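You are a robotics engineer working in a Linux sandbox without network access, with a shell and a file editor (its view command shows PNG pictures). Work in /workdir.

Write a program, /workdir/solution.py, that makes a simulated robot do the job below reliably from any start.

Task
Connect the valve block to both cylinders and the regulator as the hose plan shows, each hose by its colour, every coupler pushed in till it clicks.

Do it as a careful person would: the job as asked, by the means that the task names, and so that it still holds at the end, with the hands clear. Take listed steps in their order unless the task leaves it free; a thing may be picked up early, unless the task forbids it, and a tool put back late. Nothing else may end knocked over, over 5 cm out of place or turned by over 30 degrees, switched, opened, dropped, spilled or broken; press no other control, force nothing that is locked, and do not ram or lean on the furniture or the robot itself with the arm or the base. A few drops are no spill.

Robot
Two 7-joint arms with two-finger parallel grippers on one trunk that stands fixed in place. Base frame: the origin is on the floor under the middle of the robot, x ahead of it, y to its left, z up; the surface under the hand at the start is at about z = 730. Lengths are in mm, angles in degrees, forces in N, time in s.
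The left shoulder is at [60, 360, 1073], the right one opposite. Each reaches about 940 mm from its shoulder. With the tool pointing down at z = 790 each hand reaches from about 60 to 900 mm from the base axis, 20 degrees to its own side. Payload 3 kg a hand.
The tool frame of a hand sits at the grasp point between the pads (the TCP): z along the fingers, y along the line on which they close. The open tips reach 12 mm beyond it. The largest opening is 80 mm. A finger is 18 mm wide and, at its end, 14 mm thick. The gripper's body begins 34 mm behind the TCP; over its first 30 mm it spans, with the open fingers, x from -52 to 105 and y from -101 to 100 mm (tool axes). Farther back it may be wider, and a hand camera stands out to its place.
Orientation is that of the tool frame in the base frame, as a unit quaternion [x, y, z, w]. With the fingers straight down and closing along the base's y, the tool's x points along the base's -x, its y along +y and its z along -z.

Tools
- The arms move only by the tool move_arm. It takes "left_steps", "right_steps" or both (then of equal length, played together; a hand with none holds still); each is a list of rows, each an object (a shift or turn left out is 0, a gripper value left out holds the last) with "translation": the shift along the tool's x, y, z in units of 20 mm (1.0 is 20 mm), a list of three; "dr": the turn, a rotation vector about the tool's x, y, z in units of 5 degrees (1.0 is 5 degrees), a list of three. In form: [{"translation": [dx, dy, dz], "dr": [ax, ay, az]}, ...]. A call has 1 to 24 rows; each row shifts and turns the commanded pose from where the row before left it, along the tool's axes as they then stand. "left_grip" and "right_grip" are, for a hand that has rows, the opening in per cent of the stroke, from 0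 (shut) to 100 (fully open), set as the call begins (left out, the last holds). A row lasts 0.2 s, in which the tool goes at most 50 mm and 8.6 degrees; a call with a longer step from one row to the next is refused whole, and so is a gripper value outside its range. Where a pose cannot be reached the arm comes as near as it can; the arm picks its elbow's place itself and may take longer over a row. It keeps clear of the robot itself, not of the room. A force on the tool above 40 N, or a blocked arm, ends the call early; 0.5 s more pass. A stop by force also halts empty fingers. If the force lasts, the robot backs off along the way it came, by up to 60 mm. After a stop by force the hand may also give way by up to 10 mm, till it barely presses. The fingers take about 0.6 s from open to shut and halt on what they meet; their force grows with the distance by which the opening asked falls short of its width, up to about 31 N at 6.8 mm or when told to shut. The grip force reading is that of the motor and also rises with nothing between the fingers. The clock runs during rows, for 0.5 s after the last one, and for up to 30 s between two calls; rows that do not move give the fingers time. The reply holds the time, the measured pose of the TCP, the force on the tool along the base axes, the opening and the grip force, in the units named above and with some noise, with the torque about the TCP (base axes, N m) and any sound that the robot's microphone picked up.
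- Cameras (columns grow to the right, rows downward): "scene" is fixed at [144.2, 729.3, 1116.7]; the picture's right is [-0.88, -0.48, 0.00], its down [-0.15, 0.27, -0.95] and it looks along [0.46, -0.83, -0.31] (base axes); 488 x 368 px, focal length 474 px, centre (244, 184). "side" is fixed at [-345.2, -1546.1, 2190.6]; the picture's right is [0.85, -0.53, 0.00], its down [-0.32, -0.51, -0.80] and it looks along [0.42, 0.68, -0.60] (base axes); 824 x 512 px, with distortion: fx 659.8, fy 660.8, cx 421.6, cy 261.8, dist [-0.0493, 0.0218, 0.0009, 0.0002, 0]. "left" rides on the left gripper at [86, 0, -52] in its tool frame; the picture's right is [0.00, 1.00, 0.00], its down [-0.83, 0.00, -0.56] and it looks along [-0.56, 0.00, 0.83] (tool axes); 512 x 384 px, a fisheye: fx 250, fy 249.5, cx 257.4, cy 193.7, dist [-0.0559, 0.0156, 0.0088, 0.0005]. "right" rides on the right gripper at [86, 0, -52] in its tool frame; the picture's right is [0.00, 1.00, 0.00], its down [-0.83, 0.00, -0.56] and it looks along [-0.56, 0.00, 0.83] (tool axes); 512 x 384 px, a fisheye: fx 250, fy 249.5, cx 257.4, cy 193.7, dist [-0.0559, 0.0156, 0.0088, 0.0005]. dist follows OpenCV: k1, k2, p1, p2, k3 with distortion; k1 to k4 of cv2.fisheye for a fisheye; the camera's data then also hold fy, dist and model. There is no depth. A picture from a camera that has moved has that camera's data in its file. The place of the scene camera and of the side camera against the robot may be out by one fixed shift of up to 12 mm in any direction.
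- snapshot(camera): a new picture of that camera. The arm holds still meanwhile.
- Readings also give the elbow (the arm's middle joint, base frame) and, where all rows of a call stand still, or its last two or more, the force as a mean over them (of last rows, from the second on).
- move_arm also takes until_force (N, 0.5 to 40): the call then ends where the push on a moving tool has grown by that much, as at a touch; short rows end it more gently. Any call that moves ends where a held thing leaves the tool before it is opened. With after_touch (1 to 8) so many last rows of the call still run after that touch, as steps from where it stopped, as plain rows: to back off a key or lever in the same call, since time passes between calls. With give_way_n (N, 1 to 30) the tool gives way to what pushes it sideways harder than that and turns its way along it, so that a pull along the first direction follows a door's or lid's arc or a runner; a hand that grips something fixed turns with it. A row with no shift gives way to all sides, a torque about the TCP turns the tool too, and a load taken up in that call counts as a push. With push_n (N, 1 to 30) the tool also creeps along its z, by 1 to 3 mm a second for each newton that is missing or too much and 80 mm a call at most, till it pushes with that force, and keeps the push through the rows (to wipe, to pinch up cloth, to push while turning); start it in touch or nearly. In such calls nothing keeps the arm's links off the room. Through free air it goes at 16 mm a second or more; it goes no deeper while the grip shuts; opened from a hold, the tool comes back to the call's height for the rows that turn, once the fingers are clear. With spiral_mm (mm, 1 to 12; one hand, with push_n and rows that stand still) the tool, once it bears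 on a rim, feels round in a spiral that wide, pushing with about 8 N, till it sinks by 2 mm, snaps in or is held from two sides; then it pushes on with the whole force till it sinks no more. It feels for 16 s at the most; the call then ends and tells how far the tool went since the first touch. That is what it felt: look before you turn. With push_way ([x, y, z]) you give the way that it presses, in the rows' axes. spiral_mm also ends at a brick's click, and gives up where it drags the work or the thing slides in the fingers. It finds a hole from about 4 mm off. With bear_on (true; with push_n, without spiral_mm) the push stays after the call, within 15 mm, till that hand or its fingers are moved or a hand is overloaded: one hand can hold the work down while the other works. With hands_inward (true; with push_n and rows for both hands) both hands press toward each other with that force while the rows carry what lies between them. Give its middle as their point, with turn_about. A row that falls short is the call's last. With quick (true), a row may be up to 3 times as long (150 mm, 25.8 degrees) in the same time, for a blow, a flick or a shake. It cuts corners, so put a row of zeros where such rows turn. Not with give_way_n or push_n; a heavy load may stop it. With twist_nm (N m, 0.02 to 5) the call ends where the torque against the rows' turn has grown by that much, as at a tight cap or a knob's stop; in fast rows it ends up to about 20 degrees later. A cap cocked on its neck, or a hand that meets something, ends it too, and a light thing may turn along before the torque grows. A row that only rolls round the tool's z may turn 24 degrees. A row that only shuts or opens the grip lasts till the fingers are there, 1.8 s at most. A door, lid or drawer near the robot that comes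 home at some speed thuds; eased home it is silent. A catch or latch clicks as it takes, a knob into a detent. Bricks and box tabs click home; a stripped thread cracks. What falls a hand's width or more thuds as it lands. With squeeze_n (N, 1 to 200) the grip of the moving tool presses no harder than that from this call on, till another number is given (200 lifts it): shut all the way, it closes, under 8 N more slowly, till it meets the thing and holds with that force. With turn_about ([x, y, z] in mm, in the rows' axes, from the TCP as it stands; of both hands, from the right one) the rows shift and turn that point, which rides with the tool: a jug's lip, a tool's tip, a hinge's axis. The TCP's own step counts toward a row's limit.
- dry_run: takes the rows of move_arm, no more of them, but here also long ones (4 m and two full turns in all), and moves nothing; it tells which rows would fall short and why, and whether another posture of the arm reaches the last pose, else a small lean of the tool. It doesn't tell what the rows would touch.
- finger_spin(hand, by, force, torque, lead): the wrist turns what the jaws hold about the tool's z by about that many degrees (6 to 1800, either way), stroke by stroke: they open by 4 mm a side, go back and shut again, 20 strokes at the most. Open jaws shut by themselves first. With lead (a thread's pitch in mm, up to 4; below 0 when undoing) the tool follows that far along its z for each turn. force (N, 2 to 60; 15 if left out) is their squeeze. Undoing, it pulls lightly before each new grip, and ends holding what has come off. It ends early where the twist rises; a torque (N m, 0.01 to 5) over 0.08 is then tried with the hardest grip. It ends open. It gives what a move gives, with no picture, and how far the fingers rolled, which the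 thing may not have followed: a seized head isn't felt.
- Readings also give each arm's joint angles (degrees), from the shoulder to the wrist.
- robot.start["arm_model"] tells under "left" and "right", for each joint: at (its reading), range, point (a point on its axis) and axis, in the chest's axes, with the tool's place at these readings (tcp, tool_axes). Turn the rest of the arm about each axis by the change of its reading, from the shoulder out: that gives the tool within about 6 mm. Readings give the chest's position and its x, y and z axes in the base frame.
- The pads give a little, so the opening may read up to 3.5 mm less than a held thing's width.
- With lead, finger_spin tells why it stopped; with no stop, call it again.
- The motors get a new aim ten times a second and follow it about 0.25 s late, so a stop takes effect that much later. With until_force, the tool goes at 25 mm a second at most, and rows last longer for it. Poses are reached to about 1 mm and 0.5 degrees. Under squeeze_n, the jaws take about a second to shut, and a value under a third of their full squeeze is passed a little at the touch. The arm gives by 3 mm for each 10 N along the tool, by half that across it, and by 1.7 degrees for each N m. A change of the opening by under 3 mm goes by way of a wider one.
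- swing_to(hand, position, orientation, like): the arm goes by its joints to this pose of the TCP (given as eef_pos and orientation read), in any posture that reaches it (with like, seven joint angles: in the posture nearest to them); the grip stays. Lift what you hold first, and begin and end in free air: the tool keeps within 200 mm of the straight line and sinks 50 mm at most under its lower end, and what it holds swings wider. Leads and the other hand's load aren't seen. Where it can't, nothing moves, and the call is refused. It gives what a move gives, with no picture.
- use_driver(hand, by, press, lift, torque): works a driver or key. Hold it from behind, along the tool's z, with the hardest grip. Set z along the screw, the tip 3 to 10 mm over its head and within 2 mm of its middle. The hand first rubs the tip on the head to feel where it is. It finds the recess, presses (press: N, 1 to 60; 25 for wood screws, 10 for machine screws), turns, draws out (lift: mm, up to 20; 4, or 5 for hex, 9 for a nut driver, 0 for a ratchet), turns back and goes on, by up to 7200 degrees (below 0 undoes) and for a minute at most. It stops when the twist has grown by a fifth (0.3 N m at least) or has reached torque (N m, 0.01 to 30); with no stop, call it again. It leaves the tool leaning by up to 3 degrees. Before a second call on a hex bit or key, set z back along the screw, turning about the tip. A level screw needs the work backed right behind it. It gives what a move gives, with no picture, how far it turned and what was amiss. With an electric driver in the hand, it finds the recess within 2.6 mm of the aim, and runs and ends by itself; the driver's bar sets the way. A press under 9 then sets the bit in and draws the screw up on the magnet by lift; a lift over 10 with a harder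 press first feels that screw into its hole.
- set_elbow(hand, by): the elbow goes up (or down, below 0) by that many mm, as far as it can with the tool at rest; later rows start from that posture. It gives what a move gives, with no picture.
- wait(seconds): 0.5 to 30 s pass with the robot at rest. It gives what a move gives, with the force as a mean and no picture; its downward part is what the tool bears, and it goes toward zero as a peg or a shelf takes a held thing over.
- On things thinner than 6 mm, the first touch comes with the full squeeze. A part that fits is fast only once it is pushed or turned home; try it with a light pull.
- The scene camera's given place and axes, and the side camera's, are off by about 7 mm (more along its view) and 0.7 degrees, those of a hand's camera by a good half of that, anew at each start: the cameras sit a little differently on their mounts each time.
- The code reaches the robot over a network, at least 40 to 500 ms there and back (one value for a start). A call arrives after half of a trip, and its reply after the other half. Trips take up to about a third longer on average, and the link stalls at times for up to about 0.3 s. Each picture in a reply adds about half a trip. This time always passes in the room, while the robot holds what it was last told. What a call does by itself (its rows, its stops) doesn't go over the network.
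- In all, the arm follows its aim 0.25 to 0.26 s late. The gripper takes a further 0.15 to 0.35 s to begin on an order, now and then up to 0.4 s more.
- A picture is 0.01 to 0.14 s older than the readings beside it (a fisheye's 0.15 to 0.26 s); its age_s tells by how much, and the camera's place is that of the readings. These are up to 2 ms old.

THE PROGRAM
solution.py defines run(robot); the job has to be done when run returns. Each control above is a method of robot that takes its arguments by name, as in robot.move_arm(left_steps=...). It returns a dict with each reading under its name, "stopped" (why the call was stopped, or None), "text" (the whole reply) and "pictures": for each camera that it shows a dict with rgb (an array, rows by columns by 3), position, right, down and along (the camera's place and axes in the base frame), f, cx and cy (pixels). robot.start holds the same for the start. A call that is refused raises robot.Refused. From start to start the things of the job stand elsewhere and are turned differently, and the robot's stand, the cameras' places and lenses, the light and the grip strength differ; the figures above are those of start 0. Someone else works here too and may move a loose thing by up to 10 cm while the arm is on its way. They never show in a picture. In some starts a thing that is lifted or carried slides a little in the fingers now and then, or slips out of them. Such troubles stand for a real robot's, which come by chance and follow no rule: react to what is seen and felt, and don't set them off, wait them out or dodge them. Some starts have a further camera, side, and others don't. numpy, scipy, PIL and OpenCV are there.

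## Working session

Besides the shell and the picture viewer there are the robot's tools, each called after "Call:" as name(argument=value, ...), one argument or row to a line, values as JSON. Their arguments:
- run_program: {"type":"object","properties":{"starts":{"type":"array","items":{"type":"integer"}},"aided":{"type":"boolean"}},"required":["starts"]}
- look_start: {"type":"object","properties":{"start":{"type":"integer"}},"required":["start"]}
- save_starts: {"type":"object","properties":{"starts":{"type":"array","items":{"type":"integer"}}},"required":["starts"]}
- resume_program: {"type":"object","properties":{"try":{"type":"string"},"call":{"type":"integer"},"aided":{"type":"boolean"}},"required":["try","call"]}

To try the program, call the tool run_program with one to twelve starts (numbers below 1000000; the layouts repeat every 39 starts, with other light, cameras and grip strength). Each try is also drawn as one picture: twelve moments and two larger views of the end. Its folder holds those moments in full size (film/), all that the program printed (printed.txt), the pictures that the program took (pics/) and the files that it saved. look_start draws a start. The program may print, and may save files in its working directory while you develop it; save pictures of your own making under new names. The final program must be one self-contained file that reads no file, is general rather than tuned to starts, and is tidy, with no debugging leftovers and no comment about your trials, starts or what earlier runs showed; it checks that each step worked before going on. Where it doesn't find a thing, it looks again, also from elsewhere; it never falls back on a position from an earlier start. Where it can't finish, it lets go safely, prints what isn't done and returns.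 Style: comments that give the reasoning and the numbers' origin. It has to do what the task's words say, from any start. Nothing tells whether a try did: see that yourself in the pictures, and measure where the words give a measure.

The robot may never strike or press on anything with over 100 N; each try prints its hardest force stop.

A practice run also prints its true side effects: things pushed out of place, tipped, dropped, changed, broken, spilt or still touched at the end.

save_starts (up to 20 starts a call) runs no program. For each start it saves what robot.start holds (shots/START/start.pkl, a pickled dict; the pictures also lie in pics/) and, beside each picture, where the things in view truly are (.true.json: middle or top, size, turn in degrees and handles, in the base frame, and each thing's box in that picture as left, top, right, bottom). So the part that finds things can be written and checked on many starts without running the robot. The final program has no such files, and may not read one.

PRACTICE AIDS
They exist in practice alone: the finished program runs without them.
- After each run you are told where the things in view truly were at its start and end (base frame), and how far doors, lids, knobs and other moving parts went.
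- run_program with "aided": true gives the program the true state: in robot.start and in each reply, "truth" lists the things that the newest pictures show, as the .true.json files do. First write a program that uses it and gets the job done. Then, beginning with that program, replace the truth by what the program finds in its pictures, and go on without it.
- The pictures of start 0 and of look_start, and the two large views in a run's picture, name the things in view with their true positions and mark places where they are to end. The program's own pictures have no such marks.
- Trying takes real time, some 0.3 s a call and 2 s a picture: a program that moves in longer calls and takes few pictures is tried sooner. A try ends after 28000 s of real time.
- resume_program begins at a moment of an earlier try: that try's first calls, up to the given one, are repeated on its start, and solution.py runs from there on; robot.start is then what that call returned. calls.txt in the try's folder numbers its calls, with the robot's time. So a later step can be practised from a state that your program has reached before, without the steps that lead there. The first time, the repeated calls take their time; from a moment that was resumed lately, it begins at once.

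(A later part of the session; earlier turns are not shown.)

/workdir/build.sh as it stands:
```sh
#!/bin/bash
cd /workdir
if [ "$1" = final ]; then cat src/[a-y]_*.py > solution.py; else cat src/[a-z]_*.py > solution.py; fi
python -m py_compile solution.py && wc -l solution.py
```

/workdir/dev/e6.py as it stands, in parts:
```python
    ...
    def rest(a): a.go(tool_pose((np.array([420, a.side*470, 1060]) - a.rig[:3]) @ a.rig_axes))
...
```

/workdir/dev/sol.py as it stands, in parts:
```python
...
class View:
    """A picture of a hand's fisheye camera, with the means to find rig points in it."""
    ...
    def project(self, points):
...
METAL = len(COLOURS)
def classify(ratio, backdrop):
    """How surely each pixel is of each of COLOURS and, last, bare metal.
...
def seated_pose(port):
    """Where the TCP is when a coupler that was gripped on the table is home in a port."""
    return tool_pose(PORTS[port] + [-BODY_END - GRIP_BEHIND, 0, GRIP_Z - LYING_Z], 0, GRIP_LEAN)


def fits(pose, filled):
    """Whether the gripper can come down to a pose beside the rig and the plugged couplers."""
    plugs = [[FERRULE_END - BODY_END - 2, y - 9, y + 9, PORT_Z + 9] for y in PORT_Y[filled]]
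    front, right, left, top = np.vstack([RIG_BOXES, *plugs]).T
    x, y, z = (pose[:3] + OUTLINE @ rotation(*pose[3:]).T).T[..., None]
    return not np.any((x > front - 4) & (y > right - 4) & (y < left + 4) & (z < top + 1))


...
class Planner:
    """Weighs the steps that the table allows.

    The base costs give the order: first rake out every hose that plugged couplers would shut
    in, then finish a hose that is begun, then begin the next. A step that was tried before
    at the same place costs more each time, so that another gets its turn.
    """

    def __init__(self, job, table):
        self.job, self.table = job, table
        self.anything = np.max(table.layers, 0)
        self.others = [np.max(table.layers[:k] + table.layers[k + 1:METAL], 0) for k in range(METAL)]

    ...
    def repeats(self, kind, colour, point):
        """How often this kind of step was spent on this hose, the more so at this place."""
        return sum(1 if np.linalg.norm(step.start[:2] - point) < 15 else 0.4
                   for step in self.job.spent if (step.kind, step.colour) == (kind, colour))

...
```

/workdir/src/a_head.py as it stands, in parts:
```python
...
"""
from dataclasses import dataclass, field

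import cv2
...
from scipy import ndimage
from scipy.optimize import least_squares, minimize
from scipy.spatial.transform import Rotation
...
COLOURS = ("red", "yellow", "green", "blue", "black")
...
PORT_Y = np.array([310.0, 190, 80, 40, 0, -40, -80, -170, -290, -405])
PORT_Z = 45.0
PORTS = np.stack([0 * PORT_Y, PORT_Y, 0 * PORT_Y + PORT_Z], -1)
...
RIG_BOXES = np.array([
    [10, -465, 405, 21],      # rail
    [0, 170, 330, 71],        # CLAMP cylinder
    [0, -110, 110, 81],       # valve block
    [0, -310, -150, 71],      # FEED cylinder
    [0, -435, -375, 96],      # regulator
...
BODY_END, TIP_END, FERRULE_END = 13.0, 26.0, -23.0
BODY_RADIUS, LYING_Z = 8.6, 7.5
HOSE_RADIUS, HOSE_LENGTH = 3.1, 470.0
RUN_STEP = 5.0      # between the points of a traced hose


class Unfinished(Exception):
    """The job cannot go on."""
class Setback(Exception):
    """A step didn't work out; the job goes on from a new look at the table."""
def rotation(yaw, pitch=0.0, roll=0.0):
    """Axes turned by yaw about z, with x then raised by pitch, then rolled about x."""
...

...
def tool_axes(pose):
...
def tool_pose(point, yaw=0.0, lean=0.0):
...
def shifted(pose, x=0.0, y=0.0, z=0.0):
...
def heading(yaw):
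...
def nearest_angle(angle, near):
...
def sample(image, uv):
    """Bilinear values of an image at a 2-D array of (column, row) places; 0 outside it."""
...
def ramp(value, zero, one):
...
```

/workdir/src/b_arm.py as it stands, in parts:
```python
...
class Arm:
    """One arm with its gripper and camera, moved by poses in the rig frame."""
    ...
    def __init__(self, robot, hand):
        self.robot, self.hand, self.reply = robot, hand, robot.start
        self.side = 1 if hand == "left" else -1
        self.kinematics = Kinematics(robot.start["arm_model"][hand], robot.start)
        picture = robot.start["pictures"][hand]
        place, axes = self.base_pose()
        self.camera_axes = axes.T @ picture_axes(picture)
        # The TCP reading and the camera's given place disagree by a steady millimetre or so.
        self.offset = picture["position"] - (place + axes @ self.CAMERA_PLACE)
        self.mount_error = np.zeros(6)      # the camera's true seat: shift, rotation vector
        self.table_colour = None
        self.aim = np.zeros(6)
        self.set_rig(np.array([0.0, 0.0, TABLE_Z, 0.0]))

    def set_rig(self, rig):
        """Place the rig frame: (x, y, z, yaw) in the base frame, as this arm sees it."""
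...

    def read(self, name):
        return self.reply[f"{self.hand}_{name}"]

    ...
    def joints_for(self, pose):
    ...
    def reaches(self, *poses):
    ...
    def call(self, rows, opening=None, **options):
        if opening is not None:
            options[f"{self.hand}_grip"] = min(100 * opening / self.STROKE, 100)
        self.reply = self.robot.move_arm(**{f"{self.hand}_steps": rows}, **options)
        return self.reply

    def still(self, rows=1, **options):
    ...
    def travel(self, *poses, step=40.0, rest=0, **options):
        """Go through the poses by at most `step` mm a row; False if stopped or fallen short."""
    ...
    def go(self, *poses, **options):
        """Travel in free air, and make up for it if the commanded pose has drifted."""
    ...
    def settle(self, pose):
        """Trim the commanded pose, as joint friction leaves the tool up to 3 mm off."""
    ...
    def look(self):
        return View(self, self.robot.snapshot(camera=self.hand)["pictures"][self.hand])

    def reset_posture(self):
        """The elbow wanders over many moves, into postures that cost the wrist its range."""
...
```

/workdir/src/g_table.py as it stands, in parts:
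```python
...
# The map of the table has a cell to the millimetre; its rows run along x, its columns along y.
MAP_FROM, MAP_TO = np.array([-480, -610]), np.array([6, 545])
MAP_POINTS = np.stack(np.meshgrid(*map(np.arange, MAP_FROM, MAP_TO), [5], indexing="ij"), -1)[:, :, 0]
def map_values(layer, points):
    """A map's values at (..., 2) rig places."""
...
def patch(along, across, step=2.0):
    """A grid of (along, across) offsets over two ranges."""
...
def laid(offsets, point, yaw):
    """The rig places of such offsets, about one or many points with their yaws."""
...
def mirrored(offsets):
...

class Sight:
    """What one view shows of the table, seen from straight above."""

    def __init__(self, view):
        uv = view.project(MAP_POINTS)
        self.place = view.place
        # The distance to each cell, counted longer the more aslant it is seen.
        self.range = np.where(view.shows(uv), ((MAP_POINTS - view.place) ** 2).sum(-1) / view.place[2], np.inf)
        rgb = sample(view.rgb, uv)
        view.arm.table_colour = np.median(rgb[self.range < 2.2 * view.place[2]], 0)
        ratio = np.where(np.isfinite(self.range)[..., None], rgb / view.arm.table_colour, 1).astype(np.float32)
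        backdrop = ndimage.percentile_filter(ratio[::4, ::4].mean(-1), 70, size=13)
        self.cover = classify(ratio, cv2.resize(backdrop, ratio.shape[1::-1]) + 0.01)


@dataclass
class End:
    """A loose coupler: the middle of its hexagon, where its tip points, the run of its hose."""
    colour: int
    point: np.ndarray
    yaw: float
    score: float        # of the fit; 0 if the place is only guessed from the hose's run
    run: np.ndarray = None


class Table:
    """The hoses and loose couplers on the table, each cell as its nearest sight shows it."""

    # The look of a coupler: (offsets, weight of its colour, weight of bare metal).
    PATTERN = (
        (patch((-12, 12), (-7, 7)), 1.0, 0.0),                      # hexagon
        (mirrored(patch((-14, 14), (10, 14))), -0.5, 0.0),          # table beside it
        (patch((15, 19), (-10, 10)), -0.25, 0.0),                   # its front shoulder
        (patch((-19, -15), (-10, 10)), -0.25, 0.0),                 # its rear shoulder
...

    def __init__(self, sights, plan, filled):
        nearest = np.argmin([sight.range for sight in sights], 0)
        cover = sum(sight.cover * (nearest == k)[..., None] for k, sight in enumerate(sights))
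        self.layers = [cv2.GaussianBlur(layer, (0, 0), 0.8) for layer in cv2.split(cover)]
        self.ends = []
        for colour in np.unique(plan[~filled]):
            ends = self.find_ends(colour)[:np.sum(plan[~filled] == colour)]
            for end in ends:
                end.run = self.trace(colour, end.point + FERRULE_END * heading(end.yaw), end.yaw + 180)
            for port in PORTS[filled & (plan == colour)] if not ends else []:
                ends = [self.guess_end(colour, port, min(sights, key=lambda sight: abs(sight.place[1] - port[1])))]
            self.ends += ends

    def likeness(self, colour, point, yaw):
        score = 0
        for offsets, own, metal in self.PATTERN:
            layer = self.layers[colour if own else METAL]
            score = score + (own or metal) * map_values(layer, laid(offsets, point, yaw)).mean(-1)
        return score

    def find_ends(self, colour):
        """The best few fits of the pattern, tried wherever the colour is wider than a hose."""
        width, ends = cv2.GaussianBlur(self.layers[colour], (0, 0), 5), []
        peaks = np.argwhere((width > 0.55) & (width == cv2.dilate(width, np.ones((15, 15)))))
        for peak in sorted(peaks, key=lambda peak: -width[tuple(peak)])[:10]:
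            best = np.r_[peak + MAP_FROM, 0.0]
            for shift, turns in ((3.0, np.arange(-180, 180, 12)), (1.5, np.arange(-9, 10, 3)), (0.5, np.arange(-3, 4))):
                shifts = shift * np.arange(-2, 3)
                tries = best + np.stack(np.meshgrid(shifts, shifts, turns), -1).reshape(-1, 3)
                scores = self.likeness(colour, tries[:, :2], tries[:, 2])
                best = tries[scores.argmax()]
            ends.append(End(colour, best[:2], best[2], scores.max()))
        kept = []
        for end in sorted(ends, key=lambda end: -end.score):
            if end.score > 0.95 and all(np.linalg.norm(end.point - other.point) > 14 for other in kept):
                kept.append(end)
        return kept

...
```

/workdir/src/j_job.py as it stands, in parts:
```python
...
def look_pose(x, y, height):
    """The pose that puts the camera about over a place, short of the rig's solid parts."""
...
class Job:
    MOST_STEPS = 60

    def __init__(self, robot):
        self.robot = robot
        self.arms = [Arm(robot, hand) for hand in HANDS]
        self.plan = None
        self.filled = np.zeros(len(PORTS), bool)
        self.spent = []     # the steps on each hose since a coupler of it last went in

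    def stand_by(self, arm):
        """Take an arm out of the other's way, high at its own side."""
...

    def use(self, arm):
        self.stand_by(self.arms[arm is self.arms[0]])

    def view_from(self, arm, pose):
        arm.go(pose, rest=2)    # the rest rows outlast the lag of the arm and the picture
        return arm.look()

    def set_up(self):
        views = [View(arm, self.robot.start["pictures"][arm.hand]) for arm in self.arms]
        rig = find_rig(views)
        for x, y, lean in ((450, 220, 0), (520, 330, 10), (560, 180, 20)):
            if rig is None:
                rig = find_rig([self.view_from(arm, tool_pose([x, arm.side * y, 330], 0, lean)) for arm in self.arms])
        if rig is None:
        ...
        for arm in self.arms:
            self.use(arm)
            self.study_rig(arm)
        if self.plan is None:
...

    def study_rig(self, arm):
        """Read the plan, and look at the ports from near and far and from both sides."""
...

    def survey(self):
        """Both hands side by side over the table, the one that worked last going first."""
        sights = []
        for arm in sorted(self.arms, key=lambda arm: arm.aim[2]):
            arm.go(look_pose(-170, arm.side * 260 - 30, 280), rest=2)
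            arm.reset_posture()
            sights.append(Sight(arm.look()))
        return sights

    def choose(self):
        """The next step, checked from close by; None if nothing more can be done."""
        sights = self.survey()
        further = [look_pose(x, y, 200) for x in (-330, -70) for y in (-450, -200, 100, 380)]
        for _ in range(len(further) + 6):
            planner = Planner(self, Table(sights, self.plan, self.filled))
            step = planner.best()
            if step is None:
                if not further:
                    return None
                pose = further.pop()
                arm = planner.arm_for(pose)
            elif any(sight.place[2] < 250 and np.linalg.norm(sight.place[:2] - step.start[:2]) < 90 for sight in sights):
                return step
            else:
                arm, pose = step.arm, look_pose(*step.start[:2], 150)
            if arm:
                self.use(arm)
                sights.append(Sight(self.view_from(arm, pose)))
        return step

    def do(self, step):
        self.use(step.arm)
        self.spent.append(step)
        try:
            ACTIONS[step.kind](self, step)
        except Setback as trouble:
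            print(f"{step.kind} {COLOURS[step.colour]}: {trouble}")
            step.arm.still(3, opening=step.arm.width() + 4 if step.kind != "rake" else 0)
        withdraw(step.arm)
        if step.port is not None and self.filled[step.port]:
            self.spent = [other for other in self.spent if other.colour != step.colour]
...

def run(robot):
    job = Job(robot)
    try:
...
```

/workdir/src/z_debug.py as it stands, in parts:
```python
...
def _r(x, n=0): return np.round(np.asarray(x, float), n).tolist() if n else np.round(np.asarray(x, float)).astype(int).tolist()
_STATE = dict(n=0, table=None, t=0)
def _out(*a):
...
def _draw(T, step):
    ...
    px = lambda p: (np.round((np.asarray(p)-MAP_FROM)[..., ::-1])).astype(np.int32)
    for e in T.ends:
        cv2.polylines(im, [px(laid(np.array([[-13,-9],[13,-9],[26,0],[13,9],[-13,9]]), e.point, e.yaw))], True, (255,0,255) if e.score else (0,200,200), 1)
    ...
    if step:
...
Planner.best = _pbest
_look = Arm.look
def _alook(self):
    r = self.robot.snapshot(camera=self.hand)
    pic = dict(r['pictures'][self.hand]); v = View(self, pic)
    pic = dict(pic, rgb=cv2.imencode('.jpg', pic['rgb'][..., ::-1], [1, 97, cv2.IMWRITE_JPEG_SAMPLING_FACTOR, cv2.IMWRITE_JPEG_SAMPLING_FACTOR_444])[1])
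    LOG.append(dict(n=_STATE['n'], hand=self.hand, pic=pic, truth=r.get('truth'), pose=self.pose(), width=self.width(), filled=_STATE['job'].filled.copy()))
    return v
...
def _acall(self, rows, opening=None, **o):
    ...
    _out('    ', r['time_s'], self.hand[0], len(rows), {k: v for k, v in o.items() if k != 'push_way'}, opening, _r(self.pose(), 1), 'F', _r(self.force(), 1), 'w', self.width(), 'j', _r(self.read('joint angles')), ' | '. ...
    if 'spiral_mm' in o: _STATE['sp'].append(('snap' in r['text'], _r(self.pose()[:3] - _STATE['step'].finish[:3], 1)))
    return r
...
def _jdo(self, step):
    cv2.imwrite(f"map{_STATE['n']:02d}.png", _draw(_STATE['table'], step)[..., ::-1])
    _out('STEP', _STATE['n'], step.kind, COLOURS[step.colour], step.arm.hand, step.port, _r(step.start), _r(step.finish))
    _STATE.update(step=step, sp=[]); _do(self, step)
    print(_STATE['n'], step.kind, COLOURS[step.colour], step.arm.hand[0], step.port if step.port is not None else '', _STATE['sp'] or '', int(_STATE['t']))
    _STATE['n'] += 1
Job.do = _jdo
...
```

```bash
cd /workdir; mkdir -p old/v1; cp src/* old/v1/; python - <<'EOF'
import re
p='/workdir/src/g_table.py'; s=open(p).read()
s=s.replace('np.array([-480, -610])','np.array([-500, -610])')
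a=s.index('@dataclass\nclass End'); b=s.index('class Table:')
s=s[:a]+'''@dataclass
class End:
    """A loose end of a hose.

    Its run is (x, y, yaw toward the tip) every RUN_STEP from the coupler's middle on.
    """
    colour: int
    run: np.ndarray
    seen: bool          # False if the coupler is hidden, and guessed from the hose's run
    far: np.ndarray = None      # where the hose's other coupler is


'''+s[b:]
a=s.index('    def __init__(self, sights, plan, filled):'); b=s.index('    def likeness(')
s=s[:a]+'''    def __init__(self, sights, plan, filled):
        nearest = np.argmin([sight.range for sight in sights], 0)
        cover = sum(sight.cover * (nearest == k)[..., None] for k, sight in enumerate(sights))
        self.layers = [cv2.GaussianBlur(layer, (0, 0), 0.8) for layer in cv2.split(cover)]
        self.hoses = {}     # the loose ends of each colour
        for colour in np.unique(plan[~filled]):
            ports = PORTS[filled & (plan == colour)]
            ends = [End(colour, self.trace(colour, place), True) for place in self.find_couplers(colour)[:2 - len(ports)]]
            if len(ports):
                sight = min(sights, key=lambda sight: abs(sight.place[1] - ports[0, 1]))
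                ends = ends or [self.hidden_end(colour, self.trace(colour, sight.seen_over(ports[0])))]
                ends[0].far = ports[0, :2] - [BODY_END, 0]
            elif ends:
                ends += [self.hidden_end(colour, ends[0].run)] * (2 - len(ends))
                ends[0].far, ends[1].far = ends[1].run[0, :2], ends[0].run[0, :2]
            if ends:
                self.hoses[colour] = ends

'''+s[b:]
s=s.replace('''        self.cover = classify(ratio, cv2.resize(backdrop, ratio.shape[1::-1]) + 0.01)
''','''        self.cover = classify(ratio, cv2.resize(backdrop, ratio.shape[1::-1]) + 0.01)

    def seen_over(self, port):
        """The (x, y, yaw) on the map of a plugged coupler, which is well above the table."""
        ray = port - [BODY_END, 0, 0] - self.place
        return np.r_[self.place[:2] + ray[:2] * (5 - self.place[2]) / ray[2], 0]
''')
a=s.index('    def find_ends(')
s=s[:a]+'''    def find_couplers(self, colour):
        """The (x, y, yaw) where the pattern fits, best first; tried where the colour is wide."""
        width, fits = cv2.GaussianBlur(self.layers[colour], (0, 0), 5), []
        peaks = np.argwhere((width > 0.55) & (width == cv2.dilate(width, np.ones((15, 15)))))
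        for peak in sorted(peaks, key=lambda peak: -width[tuple(peak)])[:10]:
            best = np.r_[peak + MAP_FROM, 0.0]
            for shift, turns in ((3.0, np.arange(-180, 180, 12)), (1.5, np.arange(-9, 10, 3)), (0.5, np.arange(-3, 4))):
                shifts = shift * np.arange(-2, 3)
                tries = best + np.stack(np.meshgrid(shifts, shifts, turns), -1).reshape(-1, 3)
                scores = self.likeness(colour, tries[:, :2], tries[:, 2])
                best = tries[scores.argmax()]
            fits.append((scores.max(), best))
        kept = []
        for score, place in sorted(fits, key=lambda fit: -fit[0]):
            if score > 0.95 and all(np.linalg.norm(place[:2] - other[:2]) > 14 for other in kept):
                kept.append(place)
        return kept

    def trace(self, colour, coupler):
        """The run of a hose from its coupler's (x, y, yaw), by a beam search.

        Other colours count for a little, which carries the search under crossing hoses.
        """
        own = cv2.GaussianBlur(self.layers[colour], (0, 0), 1.5)
        worth = np.maximum(own, 0.3 * np.max(self.layers[:METAL], 0))
        turns = np.arange(-12.0, 13, 4)
        runs, scores = straight_run(coupler, 6)[None], np.zeros(1)
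        while runs.shape[1] < RUN_POINTS:
            yaws = runs[:, -1, 2:] + turns
            points = runs[:, -1:, :2] - RUN_STEP * heading(yaws)
            totals = (scores[:, None] + map_values(worth, points) - (turns / 24) ** 2).ravel()
            states = np.dstack([points, yaws]).reshape(-1, 3)
            order = np.argsort(-totals)
            firsts = np.unique(np.round(states[order] / [1.5, 1.5, 4]), axis=0, return_index=True)[1]
            kept = order[np.sort(firsts)[:60]]
            runs, scores = np.hstack([runs[kept // len(turns)], states[kept, None]]), totals[kept]
        support = np.cumsum(map_values(own, runs[:1, :, :2])[0] - 0.15)
        run = runs[0, :max(support.argmax(), 5) + 1]
        run[:, 2] = ndimage.uniform_filter1d(run[:, 2], 5, mode="nearest")
        return run

    @staticmethod
    def hidden_end(colour, run):
        """The far end of a run, taking the hose to go straight on where it isn't seen."""
        back = run[::-1] + [0, 0, 180]
        missing = RUN_POINTS - len(run)
        coupler = np.r_[back[0, :2] + missing * RUN_STEP * heading(back[0, 2]), back[0, 2]]
        return End(colour, np.vstack([straight_run(coupler, missing), back]), False)

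    def lies_on(self, upper, lower):
        """Whether one hose crosses over another: the lower one's colour has the deeper gap.

        Black isn't told well beside a colour, so there the colour's gap alone decides.
        """
        runs = [self.hoses[colour][0].run[6:-5, :2] for colour in (upper, lower)]
        near = np.linalg.norm(runs[0][:, None] - runs[1], axis=-1) < 4.5
        if not near.any():
            return False
        least = [0.5 if COLOURS[colour] == "black" else map_values(self.layers[colour], run[None, close]).min()
                 for colour, run, close in zip((upper, lower), runs, (near.any(1), near.any(0)))]
        return least[0] > least[1]
'''
s=s.replace('''class Sight:''','''def straight_run(coupler, count=RUN_POINTS):
    return coupler - RUN_STEP * np.outer(np.arange(count), [*heading(coupler[2]), 0])


class Sight:''')
open(p,'w').write(s)

p='/workdir/src/a_head.py'; s=open(p).read()
s=s.replace('''BODY_RADIUS, LYING_Z = 8.6, 7.5
HOSE_RADIUS, HOSE_LENGTH = 3.1, 470.0
RUN_STEP = 5.0      # between the points of a traced hose
''','''LYING_Z = 7.5
# A hose is 6 thick. Its run is a row of points from one coupler's middle to the other's.
RUN_STEP, RUN_POINTS = 5.0, 103
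SPAN = RUN_STEP * (RUN_POINTS - 1)
''').replace('from dataclasses import dataclass, field','from dataclasses import dataclass\nfrom itertools import product').replace('least_squares, minimize','least_squares')
open(p,'w').write(s)

p='/workdir/src/b_arm.py'; s=open(p).read()
s=s.replace('''        self.table_colour = None
''','''        self.table_colour = None
        self.sounds = ""
''')
s=s.replace('''    def read(self, name):''','''    def listen(self, reply):
        self.sounds += "".join(line for line in reply["text"].splitlines() if line.startswith("heard"))
        return reply

    def read(self, name):''')
s=s.replace('''self.reply = self.robot.move_arm(**{f"{self.hand}_steps": rows}, **options)''','''self.reply = self.listen(self.robot.move_arm(**{f"{self.hand}_steps": rows}, **options))''')
s=s.replace('''View(self, self.robot.snapshot(camera=self.hand)["pictures"][self.hand])''','''View(self, self.listen(self.robot.snapshot(camera=self.hand))["pictures"][self.hand])''')
open(p,'w').write(s)
EOF
cat > src/h_planner.py <<'EOF'


# ---------------------------------------------------------------------------- choosing a step

# A plugged hose loops out to 235 from the ports. The lanes lie beyond that, and far enough
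# apart for the open fingers, which reach 27 to either side of a coupler.
LANES = (-410, -365, -320, -275, -230)
# From this far off the ports, the gripper's 202 mm bar clears any plugged coupler.
FREE_X = -145.0
# A coupler is plugged holding it 7 behind its middle, which leaves the tip free.
GRIP_BEHIND, GRIP_OPENING, PINCH_OPENING = 7.0, 26.0, 18.0

# The gripper's low points as (ahead, aside, behind the TCP), felt out against the blocks.
OUTLINE = np.array(
    [(a, y, 34) for a in (-18, 18) for y in np.linspace(-101, 101, 15)]         # bar
    + [(a, y, 44) for a in np.linspace(24, 52, 8) for y in (-18, 0, 18)]        # bump on its back
    + [(a, y, 43) for a in (-45, -65, -85, -105) for y in (-30, -10, 10, 30)]   # camera
    + [(a, y, -12) for a in (-9, 9) for y in (-14, 0, 14)])                     # fingertips


def table_pose(point, yaw, lean):
    """The pose in which the fingertips just touch the table."""
    return tool_pose([*point, np.abs(heading(lean)) @ [12.5, 8]], yaw, lean)


def seated_pose(port, lean):
    """Where the TCP is when a coupler that was gripped on the table is home in a port."""
    return shifted(table_pose([-BODY_END - GRIP_BEHIND, PORT_Y[port]], 0, lean), z=PORT_Z - LYING_Z)


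def fits(pose, filled):
    """Whether the gripper can come down to a pose beside the rig and the plugged couplers."""
    plugs = [[FERRULE_END - BODY_END - 2, y - 9, y + 9, PORT_Z + 9] for y in PORT_Y[filled]]
    front, right, left, top = np.vstack([RIG_BOXES, *plugs]).T
    x, y, z = (pose[:3] + OUTLINE @ rotation(*pose[3:]).T).T[..., None]
    return not np.any((x > front - 4) & (y > right - 4) & (y < left + 4) & (z < top + 1))


def pulled_run(far, yaw, pull=10.0):
    """The run of a hose that is drawn straight, dragging its far end along a little."""
    return straight_run(np.r_[far + (SPAN + pull) * heading(yaw), yaw])


def bent_run(far, straight, bend):
    """The run of a plugged hose that leaves its port straight and then bends with a radius of 120."""
    yaws = 180 - bend * ramp(RUN_STEP * np.arange(RUN_POINTS), straight, straight + 120 * np.radians(abs(bend)))
    return np.c_[far + RUN_STEP * np.cumsum(heading(yaws), 0), yaws][::-1]


def swing(start, finish, pivot, lift):
    """The way of a hand that lifts a hose, swings it about its far end and lays it down.

    A lifted hose spans less, so the hand keeps nearer by a fifth of the lift.
    """
    way = np.linspace(start, finish, 4)
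    before, after = (start[:2] - pivot) @ [1, 1j], (finish[:2] - pivot) @ [1, 1j]
    bearings = np.angle(before, deg=True) + np.linspace(0, np.angle(after / before, deg=True), 4)
    way[:, :2] = pivot + (np.linspace(abs(before), abs(after), 4)[:, None] - lift / 5) * heading(bearings)
    return [start, *shifted(way, z=lift), finish]


@dataclass
class Step:
    """What to do next. The hand comes down on the table at the first pose of the way."""
    cost: float
    kind: str
    colour: int
    arm: Arm
    way: list
    opening: float
    port: int = None
    lane: float = None


def cheapest(steps):
    return min(filter(None, steps), key=lambda step: step.cost, default=None)


class Planner:
    """Weighs the steps that the table allows.

    A step that was tried before costs more each time, so that another gets its turn.
    """

    def __init__(self, job, table):
        self.job, self.table, self.hoses = job, table, table.hoses
        self.anything = np.max(table.layers, 0)
        self.others = [np.max(table.layers[:k] + table.layers[k + 1:METAL], 0) for k in range(METAL)]

    def depth(self, colour):
        return -self.hoses[colour][0].run[:, 0].mean()

    def lay_out(self):
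        """A step that brings a hose into its lane; None when all lie in theirs.

        The lanes fill from the outside in, with the uppermost and outermost hose first.
        """
        lanes = self.job.lanes
        waiting = [colour for colour in self.hoses if colour not in lanes]
        load = {lower: sum(self.table.lies_on(upper, lower) for upper in waiting if upper != lower) for lower in waiting}
        for colour in [*lanes, *sorted(waiting, key=lambda colour: (load[colour], -self.depth(colour)))]:
            if colour not in self.hoses or sum(step.colour == colour for step in self.job.spent) >= 7:
                continue
            lane = lanes[colour] if colour in lanes else LANES[len(lanes)]
            inmost = FREE_X if lane == LANES[-1] else lane + 25
            steps = []
            for end in self.hoses[colour]:
                if not lane - 25 < end.run[0, 0] < inmost:
                    # The last swing should be the smaller one, as it leaves the hose straighter.
                    yaw = np.degrees(np.arccos(np.clip((lane - end.far[0]) / SPAN, -0.9, 0.9)))
                    run = pulled_run(end.far, np.copysign(yaw, end.run[0, 1] - end.far[1]))
                    steps += [self.shift(end, [(abs(lane - end.far[0]) / 100, run)], 20 if load.get(colour) else 85),
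                              self.rake(end, 8)]
            if not steps:
                lanes[colour] = lane
            elif step := cheapest(steps):
                step.lane = lane
                return step
        return None

    def connect(self):
        """A step toward plugging: a hose that is begun comes first, then the innermost."""
        best = None
        for rank, colour in enumerate(sorted(self.hoses, key=lambda colour: (len(self.hoses[colour]), self.depth(colour)))):
            base = 18 * rank
            best = cheapest([best] + [self.plug(end, base) for end in self.hoses[colour]])
            if best is None or best.cost > base + 6:
                for end in self.hoses[colour]:
                    best = cheapest([best, self.shift(end, self.better_runs(end, base + 6), 70), self.rake(end, base + 12)])
        return best

    def area(self, layer, offsets, place):
        """The square millimetres that a layer covers in a patch about an (x, y, yaw)."""
        return 4 * map_values(layer, laid(offsets, place[:2], place[2])).sum(-1)

    def repeats(self, kind, colour, point):
        """How often this kind of step was spent on this hose, the more so at this place."""
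        return sum(1 if np.linalg.norm(step.way[0][:2] - point[:2]) < 15 else 0.3
                   for step in self.job.spent if (step.kind, step.colour) == (kind, colour))

    def side_of(self, end):
        """1 if this end is to go into its hose's left port, -1 for the right one."""
        left, right = self.job.filled[self.job.plan == end.colour]
        return 1 if right or (not left and end.run[0, 1] > end.far[1]) else -1

    def plug_way(self, end, coupler):
        """The arm, poses and port for plugging an end that lies at (x, y, yaw); or None.

        The yaw is counted so that the hose forms a plain U. The valve and the regulator need
        the hand to lean back; at the cylinders it may stand upright, which reaches farther.
        """
        side, filled = self.side_of(end), self.job.filled
        port = np.flatnonzero(self.job.plan == end.colour)[::side][0]
        yaw = nearest_angle(coupler[2], 110 * side)
        for lean, arm in product((15, 6, -3), self.job.arms_near(PORT_Y[port])):
            way = [table_pose(coupler[:2] - GRIP_BEHIND * heading(yaw), yaw, lean), seated_pose(port, lean)]
            if fits(way[0], filled) and (lean == 15 or fits(way[1], filled)) and arm.reaches(*way):
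                return arm, way, port
        return None

    def plug(self, end, cost):
        coupler, others = end.run[0], self.others[end.colour]
        in_the_way = self.area(self.anything, mirrored(patch((-16, 2), (13, 27))), coupler)
        found = end.seen and in_the_way < 45 and self.plug_way(end, coupler)
        if not found:
            return None
        arm, way, port = found
        # On top of a hose the coupler would sit too high in the fingers.
        cost += in_the_way / 15 + self.area(others, patch((-30, 32), (-14, 14)), coupler) / 10
        if len(self.hoses[end.colour]) == 2:
            # A hose that is pushed rather than drawn along its lane buckles into the next.
            cost += max(SPAN + 45 + end.far[0] - self.side_of(end) * (PORT_Y[port] - end.far[1]), 0) / 40
        cost += 5 * self.repeats("plug", end.colour, way[0])
        return Step(cost, "plug", end.colour, arm, way, GRIP_OPENING, port=port)

    def better_runs(self, end, cost):
        """The best few (cost, run) in which an end would lie clear and could be plugged.

        The hose springs back a little, so each comes with a second run that must do as well.
        """
        side, coupler = self.side_of(end), end.run[0]
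        if len(self.hoses[end.colour]) == 1:
            pairs = [(bent_run(end.far, straight, side * bend), bent_run(end.far, straight, side * (bend - 15)))
                     for straight, bend in product(range(40, 201, 32), range(60, 121, 15))]
        else:
            chord = np.angle((coupler[:2] - end.far) @ [1, 1j], deg=True)
            pairs = [(pulled_run(end.far, chord + turn, pull),) for turn, pull in product(range(-40, 41, 8), (10, 80, 150))]
        room = ndimage.distance_transform_edt(self.others[end.colour] < 0.5).astype(np.float32)
        options = []
        for pair in pairs:
            x, y, _ = target = pair[0][0]
            distance = np.linalg.norm(target[:2] - coupler[:2])
            if LANES[0] - 20 < x < FREE_X - 15 and abs(y + 30) < 500 and distance > 25:
                clearance = min(map_values(room, run[None, :6, :2]).min() for run in pair)
                options.append((cost + distance / 100 + 8 * ramp(clearance, 50, 15), pair))
        good = ((cost, pair[0]) for cost, pair in sorted(options, key=lambda option: option[0])
                if all(self.plug_way(end, run[0]) for run in pair))
        return list(islice(good, 5))

    def holds(self, end):
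        """The best few (cost, index in the run, opening) to take hold of an end.

        The coupler is tall enough to be gripped by fingers that rest on a neighbouring hose;
        the hose itself needs bare table on both sides.
        """
        own, others, options = self.table.layers[end.colour], self.others[end.colour], []
        if end.seen:
            cost = self.area(self.anything, mirrored(patch((-9, 9), (13, 27))), end.run[0]) / 25
            options.append((cost + self.area(others, patch((-14, 14), (-10, 10)), end.run[0]) / 25, 0, GRIP_OPENING))
        for index, place in enumerate(end.run[:60]):
            aloft = len(self.hoses[end.colour]) == 1 and np.linalg.norm(place[:2] - end.far) < 160
            if index > 6 and not aloft and map_values(own, place[None, None, :2])[0, 0] > 0.4:
                cost = 1 + index * RUN_STEP / 40 + self.area(others, patch((-10, 10), (-6, 6)), place) / 15
                cost += self.area(self.anything, mirrored(patch((-10, 10), (8, 24))), place) / 12
                options.append((cost, index, PINCH_OPENING))
        options = [(cost + 5 * self.repeats("shift", end.colour, end.run[index]), index, opening)
                   for cost, index, opening in options
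                   if fits(table_pose(end.run[index, :2], nearest_angle(2 * end.run[index, 2], 0) / 2, 0), self.job.filled)]
        kept = []
        for option in sorted(options):
            if all(abs(option[1] - other[1]) > 6 for other in kept):
                kept.append(option)
        return kept[:5]

    def shift(self, end, targets, lift):
        """Take hold of an end and lay it down in one of the (cost, run) given.

        The hand may face either way along the hose; facing the robot's middle it reaches best.
        """
        pairs = sorted(product(self.holds(end), targets), key=lambda pair: pair[0][0] + pair[1][0])
        for (cost, index, opening), (more, run) in pairs:
            here, there = end.run[index], run[index]
            for arm, lean in product(self.job.arms_near(here[1]), (0, 12, -12)):
                inward = -60 * arm.side
                for yaw in sorted(nearest_angle(here[2] + np.array([0, 180]), inward), key=lambda yaw: abs(yaw - inward)):
                    start = table_pose(here[:2], yaw, lean)
                    finish = table_pose(there[:2], yaw + nearest_angle(there[2] - here[2], 0), lean)
                    if fits(start, self.job.filled) and fits(finish, self.job.filled) and arm.reaches(start, finish):
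                        return Step(cost + more, "shift", end.colour, arm, swing(start, finish, end.far, lift), opening)
        return None

    def rake(self, end, cost):
        """Set the shut fingers down behind a hose at the rail and draw it out.

        About 100 mm from the coupler, the hose's end follows without swinging round. The hand
        leans far back, so that its body clears the blocks.
        """
        options = []
        for index, (x, y, yaw) in enumerate(end.run[:60]):
            if index < 10 or x < FREE_X + 20 or abs(heading(yaw)[0]) > 0.75:
                continue
            edge = end.run[np.abs(end.run[:, 1] - y) < 15, 0].max()
            for gap in (14, 10, 7, 21, 28):
                start = table_pose([edge + gap, y], 0, 22)
                if fits(start, self.job.filled):
                    more = abs(index * RUN_STEP - 110) / 50 + abs(gap - 14) / 5 + 4 * self.repeats("rake", end.colour, start)
                    more += self.area(self.others[end.colour], patch((-8, 12), (-16, 16)), start[[0, 1, 3]]) / 25
                    options.append((cost + more, start))
        for cost, start in sorted(options, key=lambda option: option[0])[:8]:
            way = [start, np.r_[FREE_X, start[1:]]]
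            for arm in self.job.arms_near(start[1]):
                if arm.reaches(*way):
                    return Step(cost, "rake", end.colour, arm, way, 0)
        return None
EOF
sed -i 's/from itertools import product/from itertools import islice, product/' src/a_head.py
cat > src/i_hands.py <<'EOF'


# ---------------------------------------------------------------------------- doing a step

HOVER_Z = 125.0     # from here up the gripper may turn anywhere in front of the rig
LOW_Z = 42.0        # the fingertips are still above anything that lies on the table


def at_height(pose, z):
    return np.r_[pose[:2], z, pose[3:]]


def must(done, trouble):
    if not done:
        raise Setback(trouble)


def touch_down(arm, pose, opening):
    """Set the fingers gently on the table; how far above it they have come to rest."""
    must(arm.go(at_height(pose, HOVER_Z), opening=opening), "the arm didn't get there")
    must(arm.go(at_height(pose, LOW_Z), step=20), "the way down is blocked")
    arm.settle(at_height(pose, LOW_Z))
    for _ in range(2):      # the first stop may be for a hose that gives way
        if arm.travel(at_height(arm.aim, pose[2] + 3), step=5, until_force=5):
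            arm.travel(at_height(arm.aim, pose[2] - 1), step=1, until_force=3)
            break
    return arm.pose()[2] - pose[2]


def grip(arm, least, most):
    arm.still(4, opening=0)
    must(least < arm.width() < most, "the fingers didn't close on it alone")


def carry(arm, *poses, **options):
    width = arm.width()
    arrived = arm.go(*poses, **options)
    must(arm.width() > width - 2.5, "it slipped out of the fingers")
    must(arrived, "the arm was stopped")


def lay_down(arm, pose):
    """Lower what is held to a pose on the table, or till it rests on something."""
    arm.travel(at_height(pose, min(arm.aim[2], LOW_Z)), step=15)
    arm.travel(shifted(pose, z=2.5), step=5, until_force=5)


def let_go(arm, opening):
    """Open wide enough for any hose between the fingers to pass, and go straight up."""
    if opening:
        arm.still(3, opening=max(opening, arm.width() + 6))
    arm.aim = arm.pose()
    arm.travel(shifted(arm.aim, z=25), step=12)
    arm.travel(at_height(arm.aim, max(arm.aim[2], 150)), step=30)


def rake(job, step):
    arm, (start, finish) = step.arm, step.way
    must(touch_down(arm, start, 0) < 8, "the fingers didn't get down behind the hose")
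    arm.travel(shifted(arm.pose(), z=1.5))
    drawn = arm.travel(shifted(finish, z=1.5), step=5, until_force=12)
    arm.travel(shifted(arm.aim, x=5))
    must(drawn, "the hose is caught")


def shift(job, step):
    arm, (start, *aloft, finish) = step.arm, step.way
    pinch = step.opening == PINCH_OPENING
    must(touch_down(arm, start, step.opening) < (3 if pinch else 8), "something lies under the fingers")
    grip(arm, *((2.5, 8) if pinch else (12.5, 18.5)))
    # Among plugged hoses a tug could draw out a coupler, which takes 30 N.
    care = {"until_force": 8, "step": 5} if job.filled.any() and start[0] > LANES[-1] - 20 else {"step": 18}
    try:
        carry(arm, *aloft, **care)
    except Setback:
        finish = at_height(arm.aim, start[2])
        raise
    finally:
        lay_down(arm, finish)


def plug(job, step):
    arm, (start, seat) = step.arm, step.way
    must(touch_down(arm, start, GRIP_OPENING) < 3, "something lies under the fingers")
    grip(arm, 14.3, 17.5)
    seat = shifted(seat, z=arm.pose()[2] - start[2])
    # High up the hose passes over the earlier loops instead of pushing them.
    before = at_height(shifted(seat, x=-60), HOVER_Z)
    try:
        carry(arm, at_height(start, HOVER_Z), before, shifted(seat, x=-30, z=26), step=25)
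        must(held_colour(arm) == step.colour, "it is another hose's coupler")
        push_home(arm, seat)
    except Setback:
        if arm.width() > 2.5:
            if arm.aim[0] > before[0]:
                arm.go(np.r_[before[0], arm.aim[1:]], step=10)
            arm.go(at_height(arm.aim, HOVER_Z), at_height(start, HOVER_Z), step=25)
            lay_down(arm, start)
        raise
    job.filled[step.port] = True


def held_colour(arm):
    """The colour between the pads, from the hexagon's upper half as the camera sees it."""
    view = arm.look()
    spots = np.insert(patch((-4, 10), (-4, 4)), 2, 0, 1) @ rotation(arm.aim[3]).T
    ratio = sample(view.rgb, view.project(arm.pose()[:3] + spots)[None]) / arm.table_colour
    shares = classify(ratio.astype(np.float32), 1.0)[0, :, :COLOURS.index("black")].mean(0)
    return shares.argmax() if shares.max() > 0.25 else COLOURS.index("black")


def press(arm, force, spiral):
    """Feel for the hole with the coupler's tip and push; whether it clicked."""
    arm.sounds = arm.sounds.replace("snap", "")
    arm.still(3, push_n=force, spiral_mm=spiral, push_way=(tool_axes(arm.aim).T @ [1, 0, 0]).tolist())
    arm.aim = arm.pose()
    must(arm.width() > 12, "it slipped out of the fingers")
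    return "snap" in arm.sounds


def press_again(arm, seat):
    """Grip a coupler anew that sticks in its port short of the click, and push harder."""
    for _ in range(2):
        arm.still(3, opening=21)
        arm.travel(shifted(seat, x=-5, z=-2), step=3)
        arm.settle(shifted(seat, x=-5, z=-2))
        grip(arm, 13, 18.5)
        if press(arm, 28, 3):
            return True
    return False


def push_home(arm, seat):
    front = shifted(seat, x=BODY_END - TIP_END - 6)
    for spiral in (7, 12):
        for force in (6, 10):
            if arm.travel(shifted(front, x=-6), front, step=5, until_force=force):
                break
        arm.settle(front)
        if press(arm, 20, spiral) or (arm.aim[0] > seat[0] - 8 and press_again(arm, seat)):
            return
        arm.travel(np.r_[front[0], arm.aim[1:]], step=5)
    raise Setback("the coupler didn't go in")


ACTIONS = {"plug": plug, "shift": shift, "rake": rake}
EOF
python - <<'EOF'
p='/workdir/src/j_job.py'; s=open(p).read()
s=s.replace('''        self.spent = []     # the steps on each hose since a coupler of it last went in
''','''        self.lanes = {}     # the x of each hose's lane, till all are laid out
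        self.spent = []     # the steps since a coupler last went in

    def arms_near(self, y):
        """Both arms, the one on that side of the robot first."""
        return self.arms if y + self.arms[0].rig[1] > 0 else self.arms[::-1]
''').replace('MOST_STEPS = 60','MOST_STEPS = 70')
s=s.replace('''    def use(self, arm):
        self.stand_by(self.arms[arm is self.arms[0]])
''','''    def make_way(self, arm, *poses):
        """Send the other arm aside unless it is well clear of these poses."""
        other = self.arms[arm is self.arms[0]]
        if any(arm.side * (pose[1] - other.aim[1]) < 380 for pose in poses):
            self.stand_by(other)
''')
s=s.replace('''        arm.go(pose, rest=2)    # the rest rows outlast the lag of the arm and the picture
''','''        self.make_way(arm, pose)
        if np.abs(arm.aim - pose).max() > 5:
            arm.go(pose, rest=2)    # the rest rows outlast the lag of the arm and the picture
''')
s=s.replace('''            self.use(arm)
            self.study_rig(arm)''','''            self.stand_by(self.arms[arm is self.arms[0]])
            self.study_rig(arm)''')
a=s.index('    def survey(self):'); b=s.index('def run(robot)')
s=s[:a]+'''    def survey(self):
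        """Each hand looks at its half of the table, the one that worked last going first."""
        sights = []
        for arm in sorted(self.arms, key=lambda arm: arm.aim[2]):
            poses = [look_pose(x, arm.side * 240 - 30, 260) for x in (-140, -350)]
            for pose in sorted(poses, key=lambda pose: abs(pose[0] - arm.aim[0])):
                sights.append(Sight(self.view_from(arm, pose)))
            arm.reset_posture()
        return sights

    def next_step(self, sights):
        planner = Planner(self, Table(sights, self.plan, self.filled))
        step = self.lanes is not None and planner.lay_out()
        if not step and len(planner.hoses) == len(set(self.plan[~self.filled])):
            self.lanes = None
        return step or (planner.connect() if self.lanes is None else None)

    def choose(self):
        """The next step, checked from close by; None if nothing more can be done."""
        sights = self.survey()
        further = [look_pose(x, y, 200) for x in (-380, -230, -70) for y in (-450, -200, 100, 380)]
        for _ in range(len(further) + 6):
            step = self.next_step(sights)
            if step is None:
                if not further:
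                    return None
                pose = further.pop()
                arm = next((arm for arm in self.arms_near(pose[1]) if arm.reaches(pose)), None)
            elif any(sight.place[2] < 200 and np.linalg.norm(sight.place[:2] - step.way[0][:2]) < 90 for sight in sights):
                return step
            else:
                arm, pose = step.arm, look_pose(*step.way[0][:2], 150)
            if arm:
                sights.append(Sight(self.view_from(arm, pose)))
        return step

    def do(self, step):
        self.make_way(step.arm, *step.way)
        self.spent.append(step)
        if step.lane:
            self.lanes[step.colour] = step.lane
        try:
            ACTIONS[step.kind](self, step)
        except Setback as trouble:
            print(f"{step.kind} {COLOURS[step.colour]}: {trouble}")
        let_go(step.arm, step.opening and 22)
        if step.port is not None and self.filled[step.port]:
            self.spent = []

    def check_ports(self):
        for y in (250, 45, -45, -230, -390):
            pose = tool_pose([-25, y, 140])
            self.view_from(self.arms_near(y)[0], pose)

    def work(self):
        while not self.filled.all():
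            self.steps = getattr(self, "steps", 0) + 1
            if self.steps > self.MOST_STEPS:
                raise Unfinished("too many steps have failed")
            step = self.choose()
            if step is None:
                raise Unfinished("no loose coupler can be found or freed")
            self.do(step)
        self.check_ports()


'''+s[b:]
open(p,'w').write(s)

p='/workdir/src/z_debug.py'; s=open(p).read()
a=s.index('    for e in T.ends:'); b=s.index("_look = Arm.look")
s=s[:a]+'''    for e in sum(T.hoses.values(), []):
        cv2.polylines(im, [px(laid(np.array([[-13,-9],[13,-9],[26,0],[13,9],[-13,9]]), e.run[0,:2], e.run[0,2]))], True, (255,0,255) if e.seen else (0,200,200), 1)
        for p in e.run[::3]: cv2.circle(im, tuple(px(p[:2]).tolist()), 1, (255,255,255), -1)
    if step:
        for p, c in ((step.way[0], (255,120,0)), (step.way[-1], (0,200,200))):
            cv2.polylines(im, [px(laid(np.array([[-9,-27],[9,-27],[9,27],[-9,27]]), p[:2], p[3]))], True, c, 2)
        cv2.polylines(im, [px(np.array(step.way)[:, :2])], False, (255,120,0), 1)
    im = np.ascontiguousarray(im[::-1, ::-1])
    if step: cv2.putText(im, f"{_STATE['n']} {step.kind} {COLOURS[step.colour]} {step.arm.hand[0]} {step.cost:.1f}", (10, 495), 0, 1.1, (0,0,0), 2)
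    return im
_pinit = Planner.__init__
def _pi(self, job, table): _STATE['table'] = table; _pinit(self, job, table)
Planner.__init__ = _pi
_best = Job.next_step
def _pbest(self, sights):
    t = _time.process_time(); s = _best(self, sights)
    _out('  plan', s and (s.kind, COLOURS[s.colour], s.arm.hand, round(float(s.cost), 1), _r(s.way[0][[0,1,3,4]])), 'cpu', round(_time.process_time()-t, 1))
    return s
Job.next_step = _pbest
'''+s[b:]
s=s.replace("r = self.robot.snapshot(camera=self.hand)","r = self.listen(self.robot.snapshot(camera=self.hand))")
s=s.replace("_STATE['step'].finish[:3]","_STATE['step'].way[-1][:3]").replace("_r(step.start), _r(step.finish))","_r(step.way[0]), _r(step.way[-1]))")
s=s.replace("_STATE['sp'].append(('snap' in r['text'], _r(self.pose()[:3] - _STATE['step'].way[-1][:3], 1)))","_STATE['sp'].append(('+' if 'snap' in r['text'] else 'NO') + str(_r(self.pose()[:3] - _STATE['step'].way[-1][:3])).replace(' ', ''))\n    if 'pop' in r['text'] or 'thud' in r['text']: print('HEARD', [l for l in extra if 'heard' in l])")
s=s.replace("""    print(_STATE['n'], step.kind, COLOURS[step.colour], step.arm.hand[0], step.port if step.port is not None else '', _STATE['sp'] or '', int(_STATE['t']))
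""","""    print(f"{_STATE['n']}{step.kind[0]}{'rygbk'[step.colour]}{''.join(_STATE['sp'])}", end=' ')
""")
s=s.replace("filled=_STATE['job'].filled.copy())","filled=_STATE['job'].filled.copy(), aim=self.aim.copy(), table=self.table_colour, lanes=dict(_STATE['job'].lanes) if _STATE['job'].lanes is not None else None, plan=_STATE['job'].plan)")
open(p,'w').write(s)
EOF
./build.sh
cat > dev/t25.py <<'EOF'
from lib import *
d,arms=load('012_start0'); a=arms['left']
a.set_rig(np.array([710,0,730,0.]))
ys=np.arange(560,-341,-40)
for yaw in (-20,-50,-90,-120,-140):
    print('yaw',yaw,'  y from',ys[0],'to',ys[-1],' leans 0 12 -12')
    for x in (-320,-380,-420,-460):
        print(x,' '.join(''.join('.' if (j:=a.joints_for(tool_pose([x,y,14],yaw,lean))) is None else ('#' if abs(j[2])<0.1 else 's') for y in ys) for lean in (0,12,-12)))
EOF
cd dev; python t25.py
```

```text
1261 solution.py
yaw -20   y from 560 to -320  leans 0 12 -12
-320 ####################### ####################### #######################
-380 ###.ss..############### ###......###s########## #######################
-420 #sss...ss.############# #.........##ss######### #######s###############
-460 ss.......s.############ #..........##s.######## ###.....###############
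yaw -50   y from 560 to -320  leans 0 12 -12
-320 ####################### ####################### ######################.
-380 ###.sss.############### ####.....############## #######################
-420 #sss...ss.############# ##.........############ #######################
-460 ss.......s.############ #...........########### ###.##.################
yaw -90   y from 560 to -320  leans 0 12 -12
-320 ####################### ####################### ######################.
-380 ###.sss.############### ####################### #######################
-420 #sss...ss.############# ####################### #######################
-460 ss.......s.############ ########...############ ####..#################
yaw -120   y from 560 to -320  leans 0 12 -12
-320 ####################### ####################### #######################
-380 ###..ss.############### ####################### #######################
-420 #sss...ss.############# ####################### #######################
-460 ss.......ss############ ###..s################# .######################
yaw -140   y from 560 to -320  leans 0 12 -12
-320 ####################### ####################### #######################
-380 ###..s..############### ####################### .######################
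-420 #sss...ss.############# ####################### ...####################
-460 ss.......ss############ ##....s################ ....###################
```

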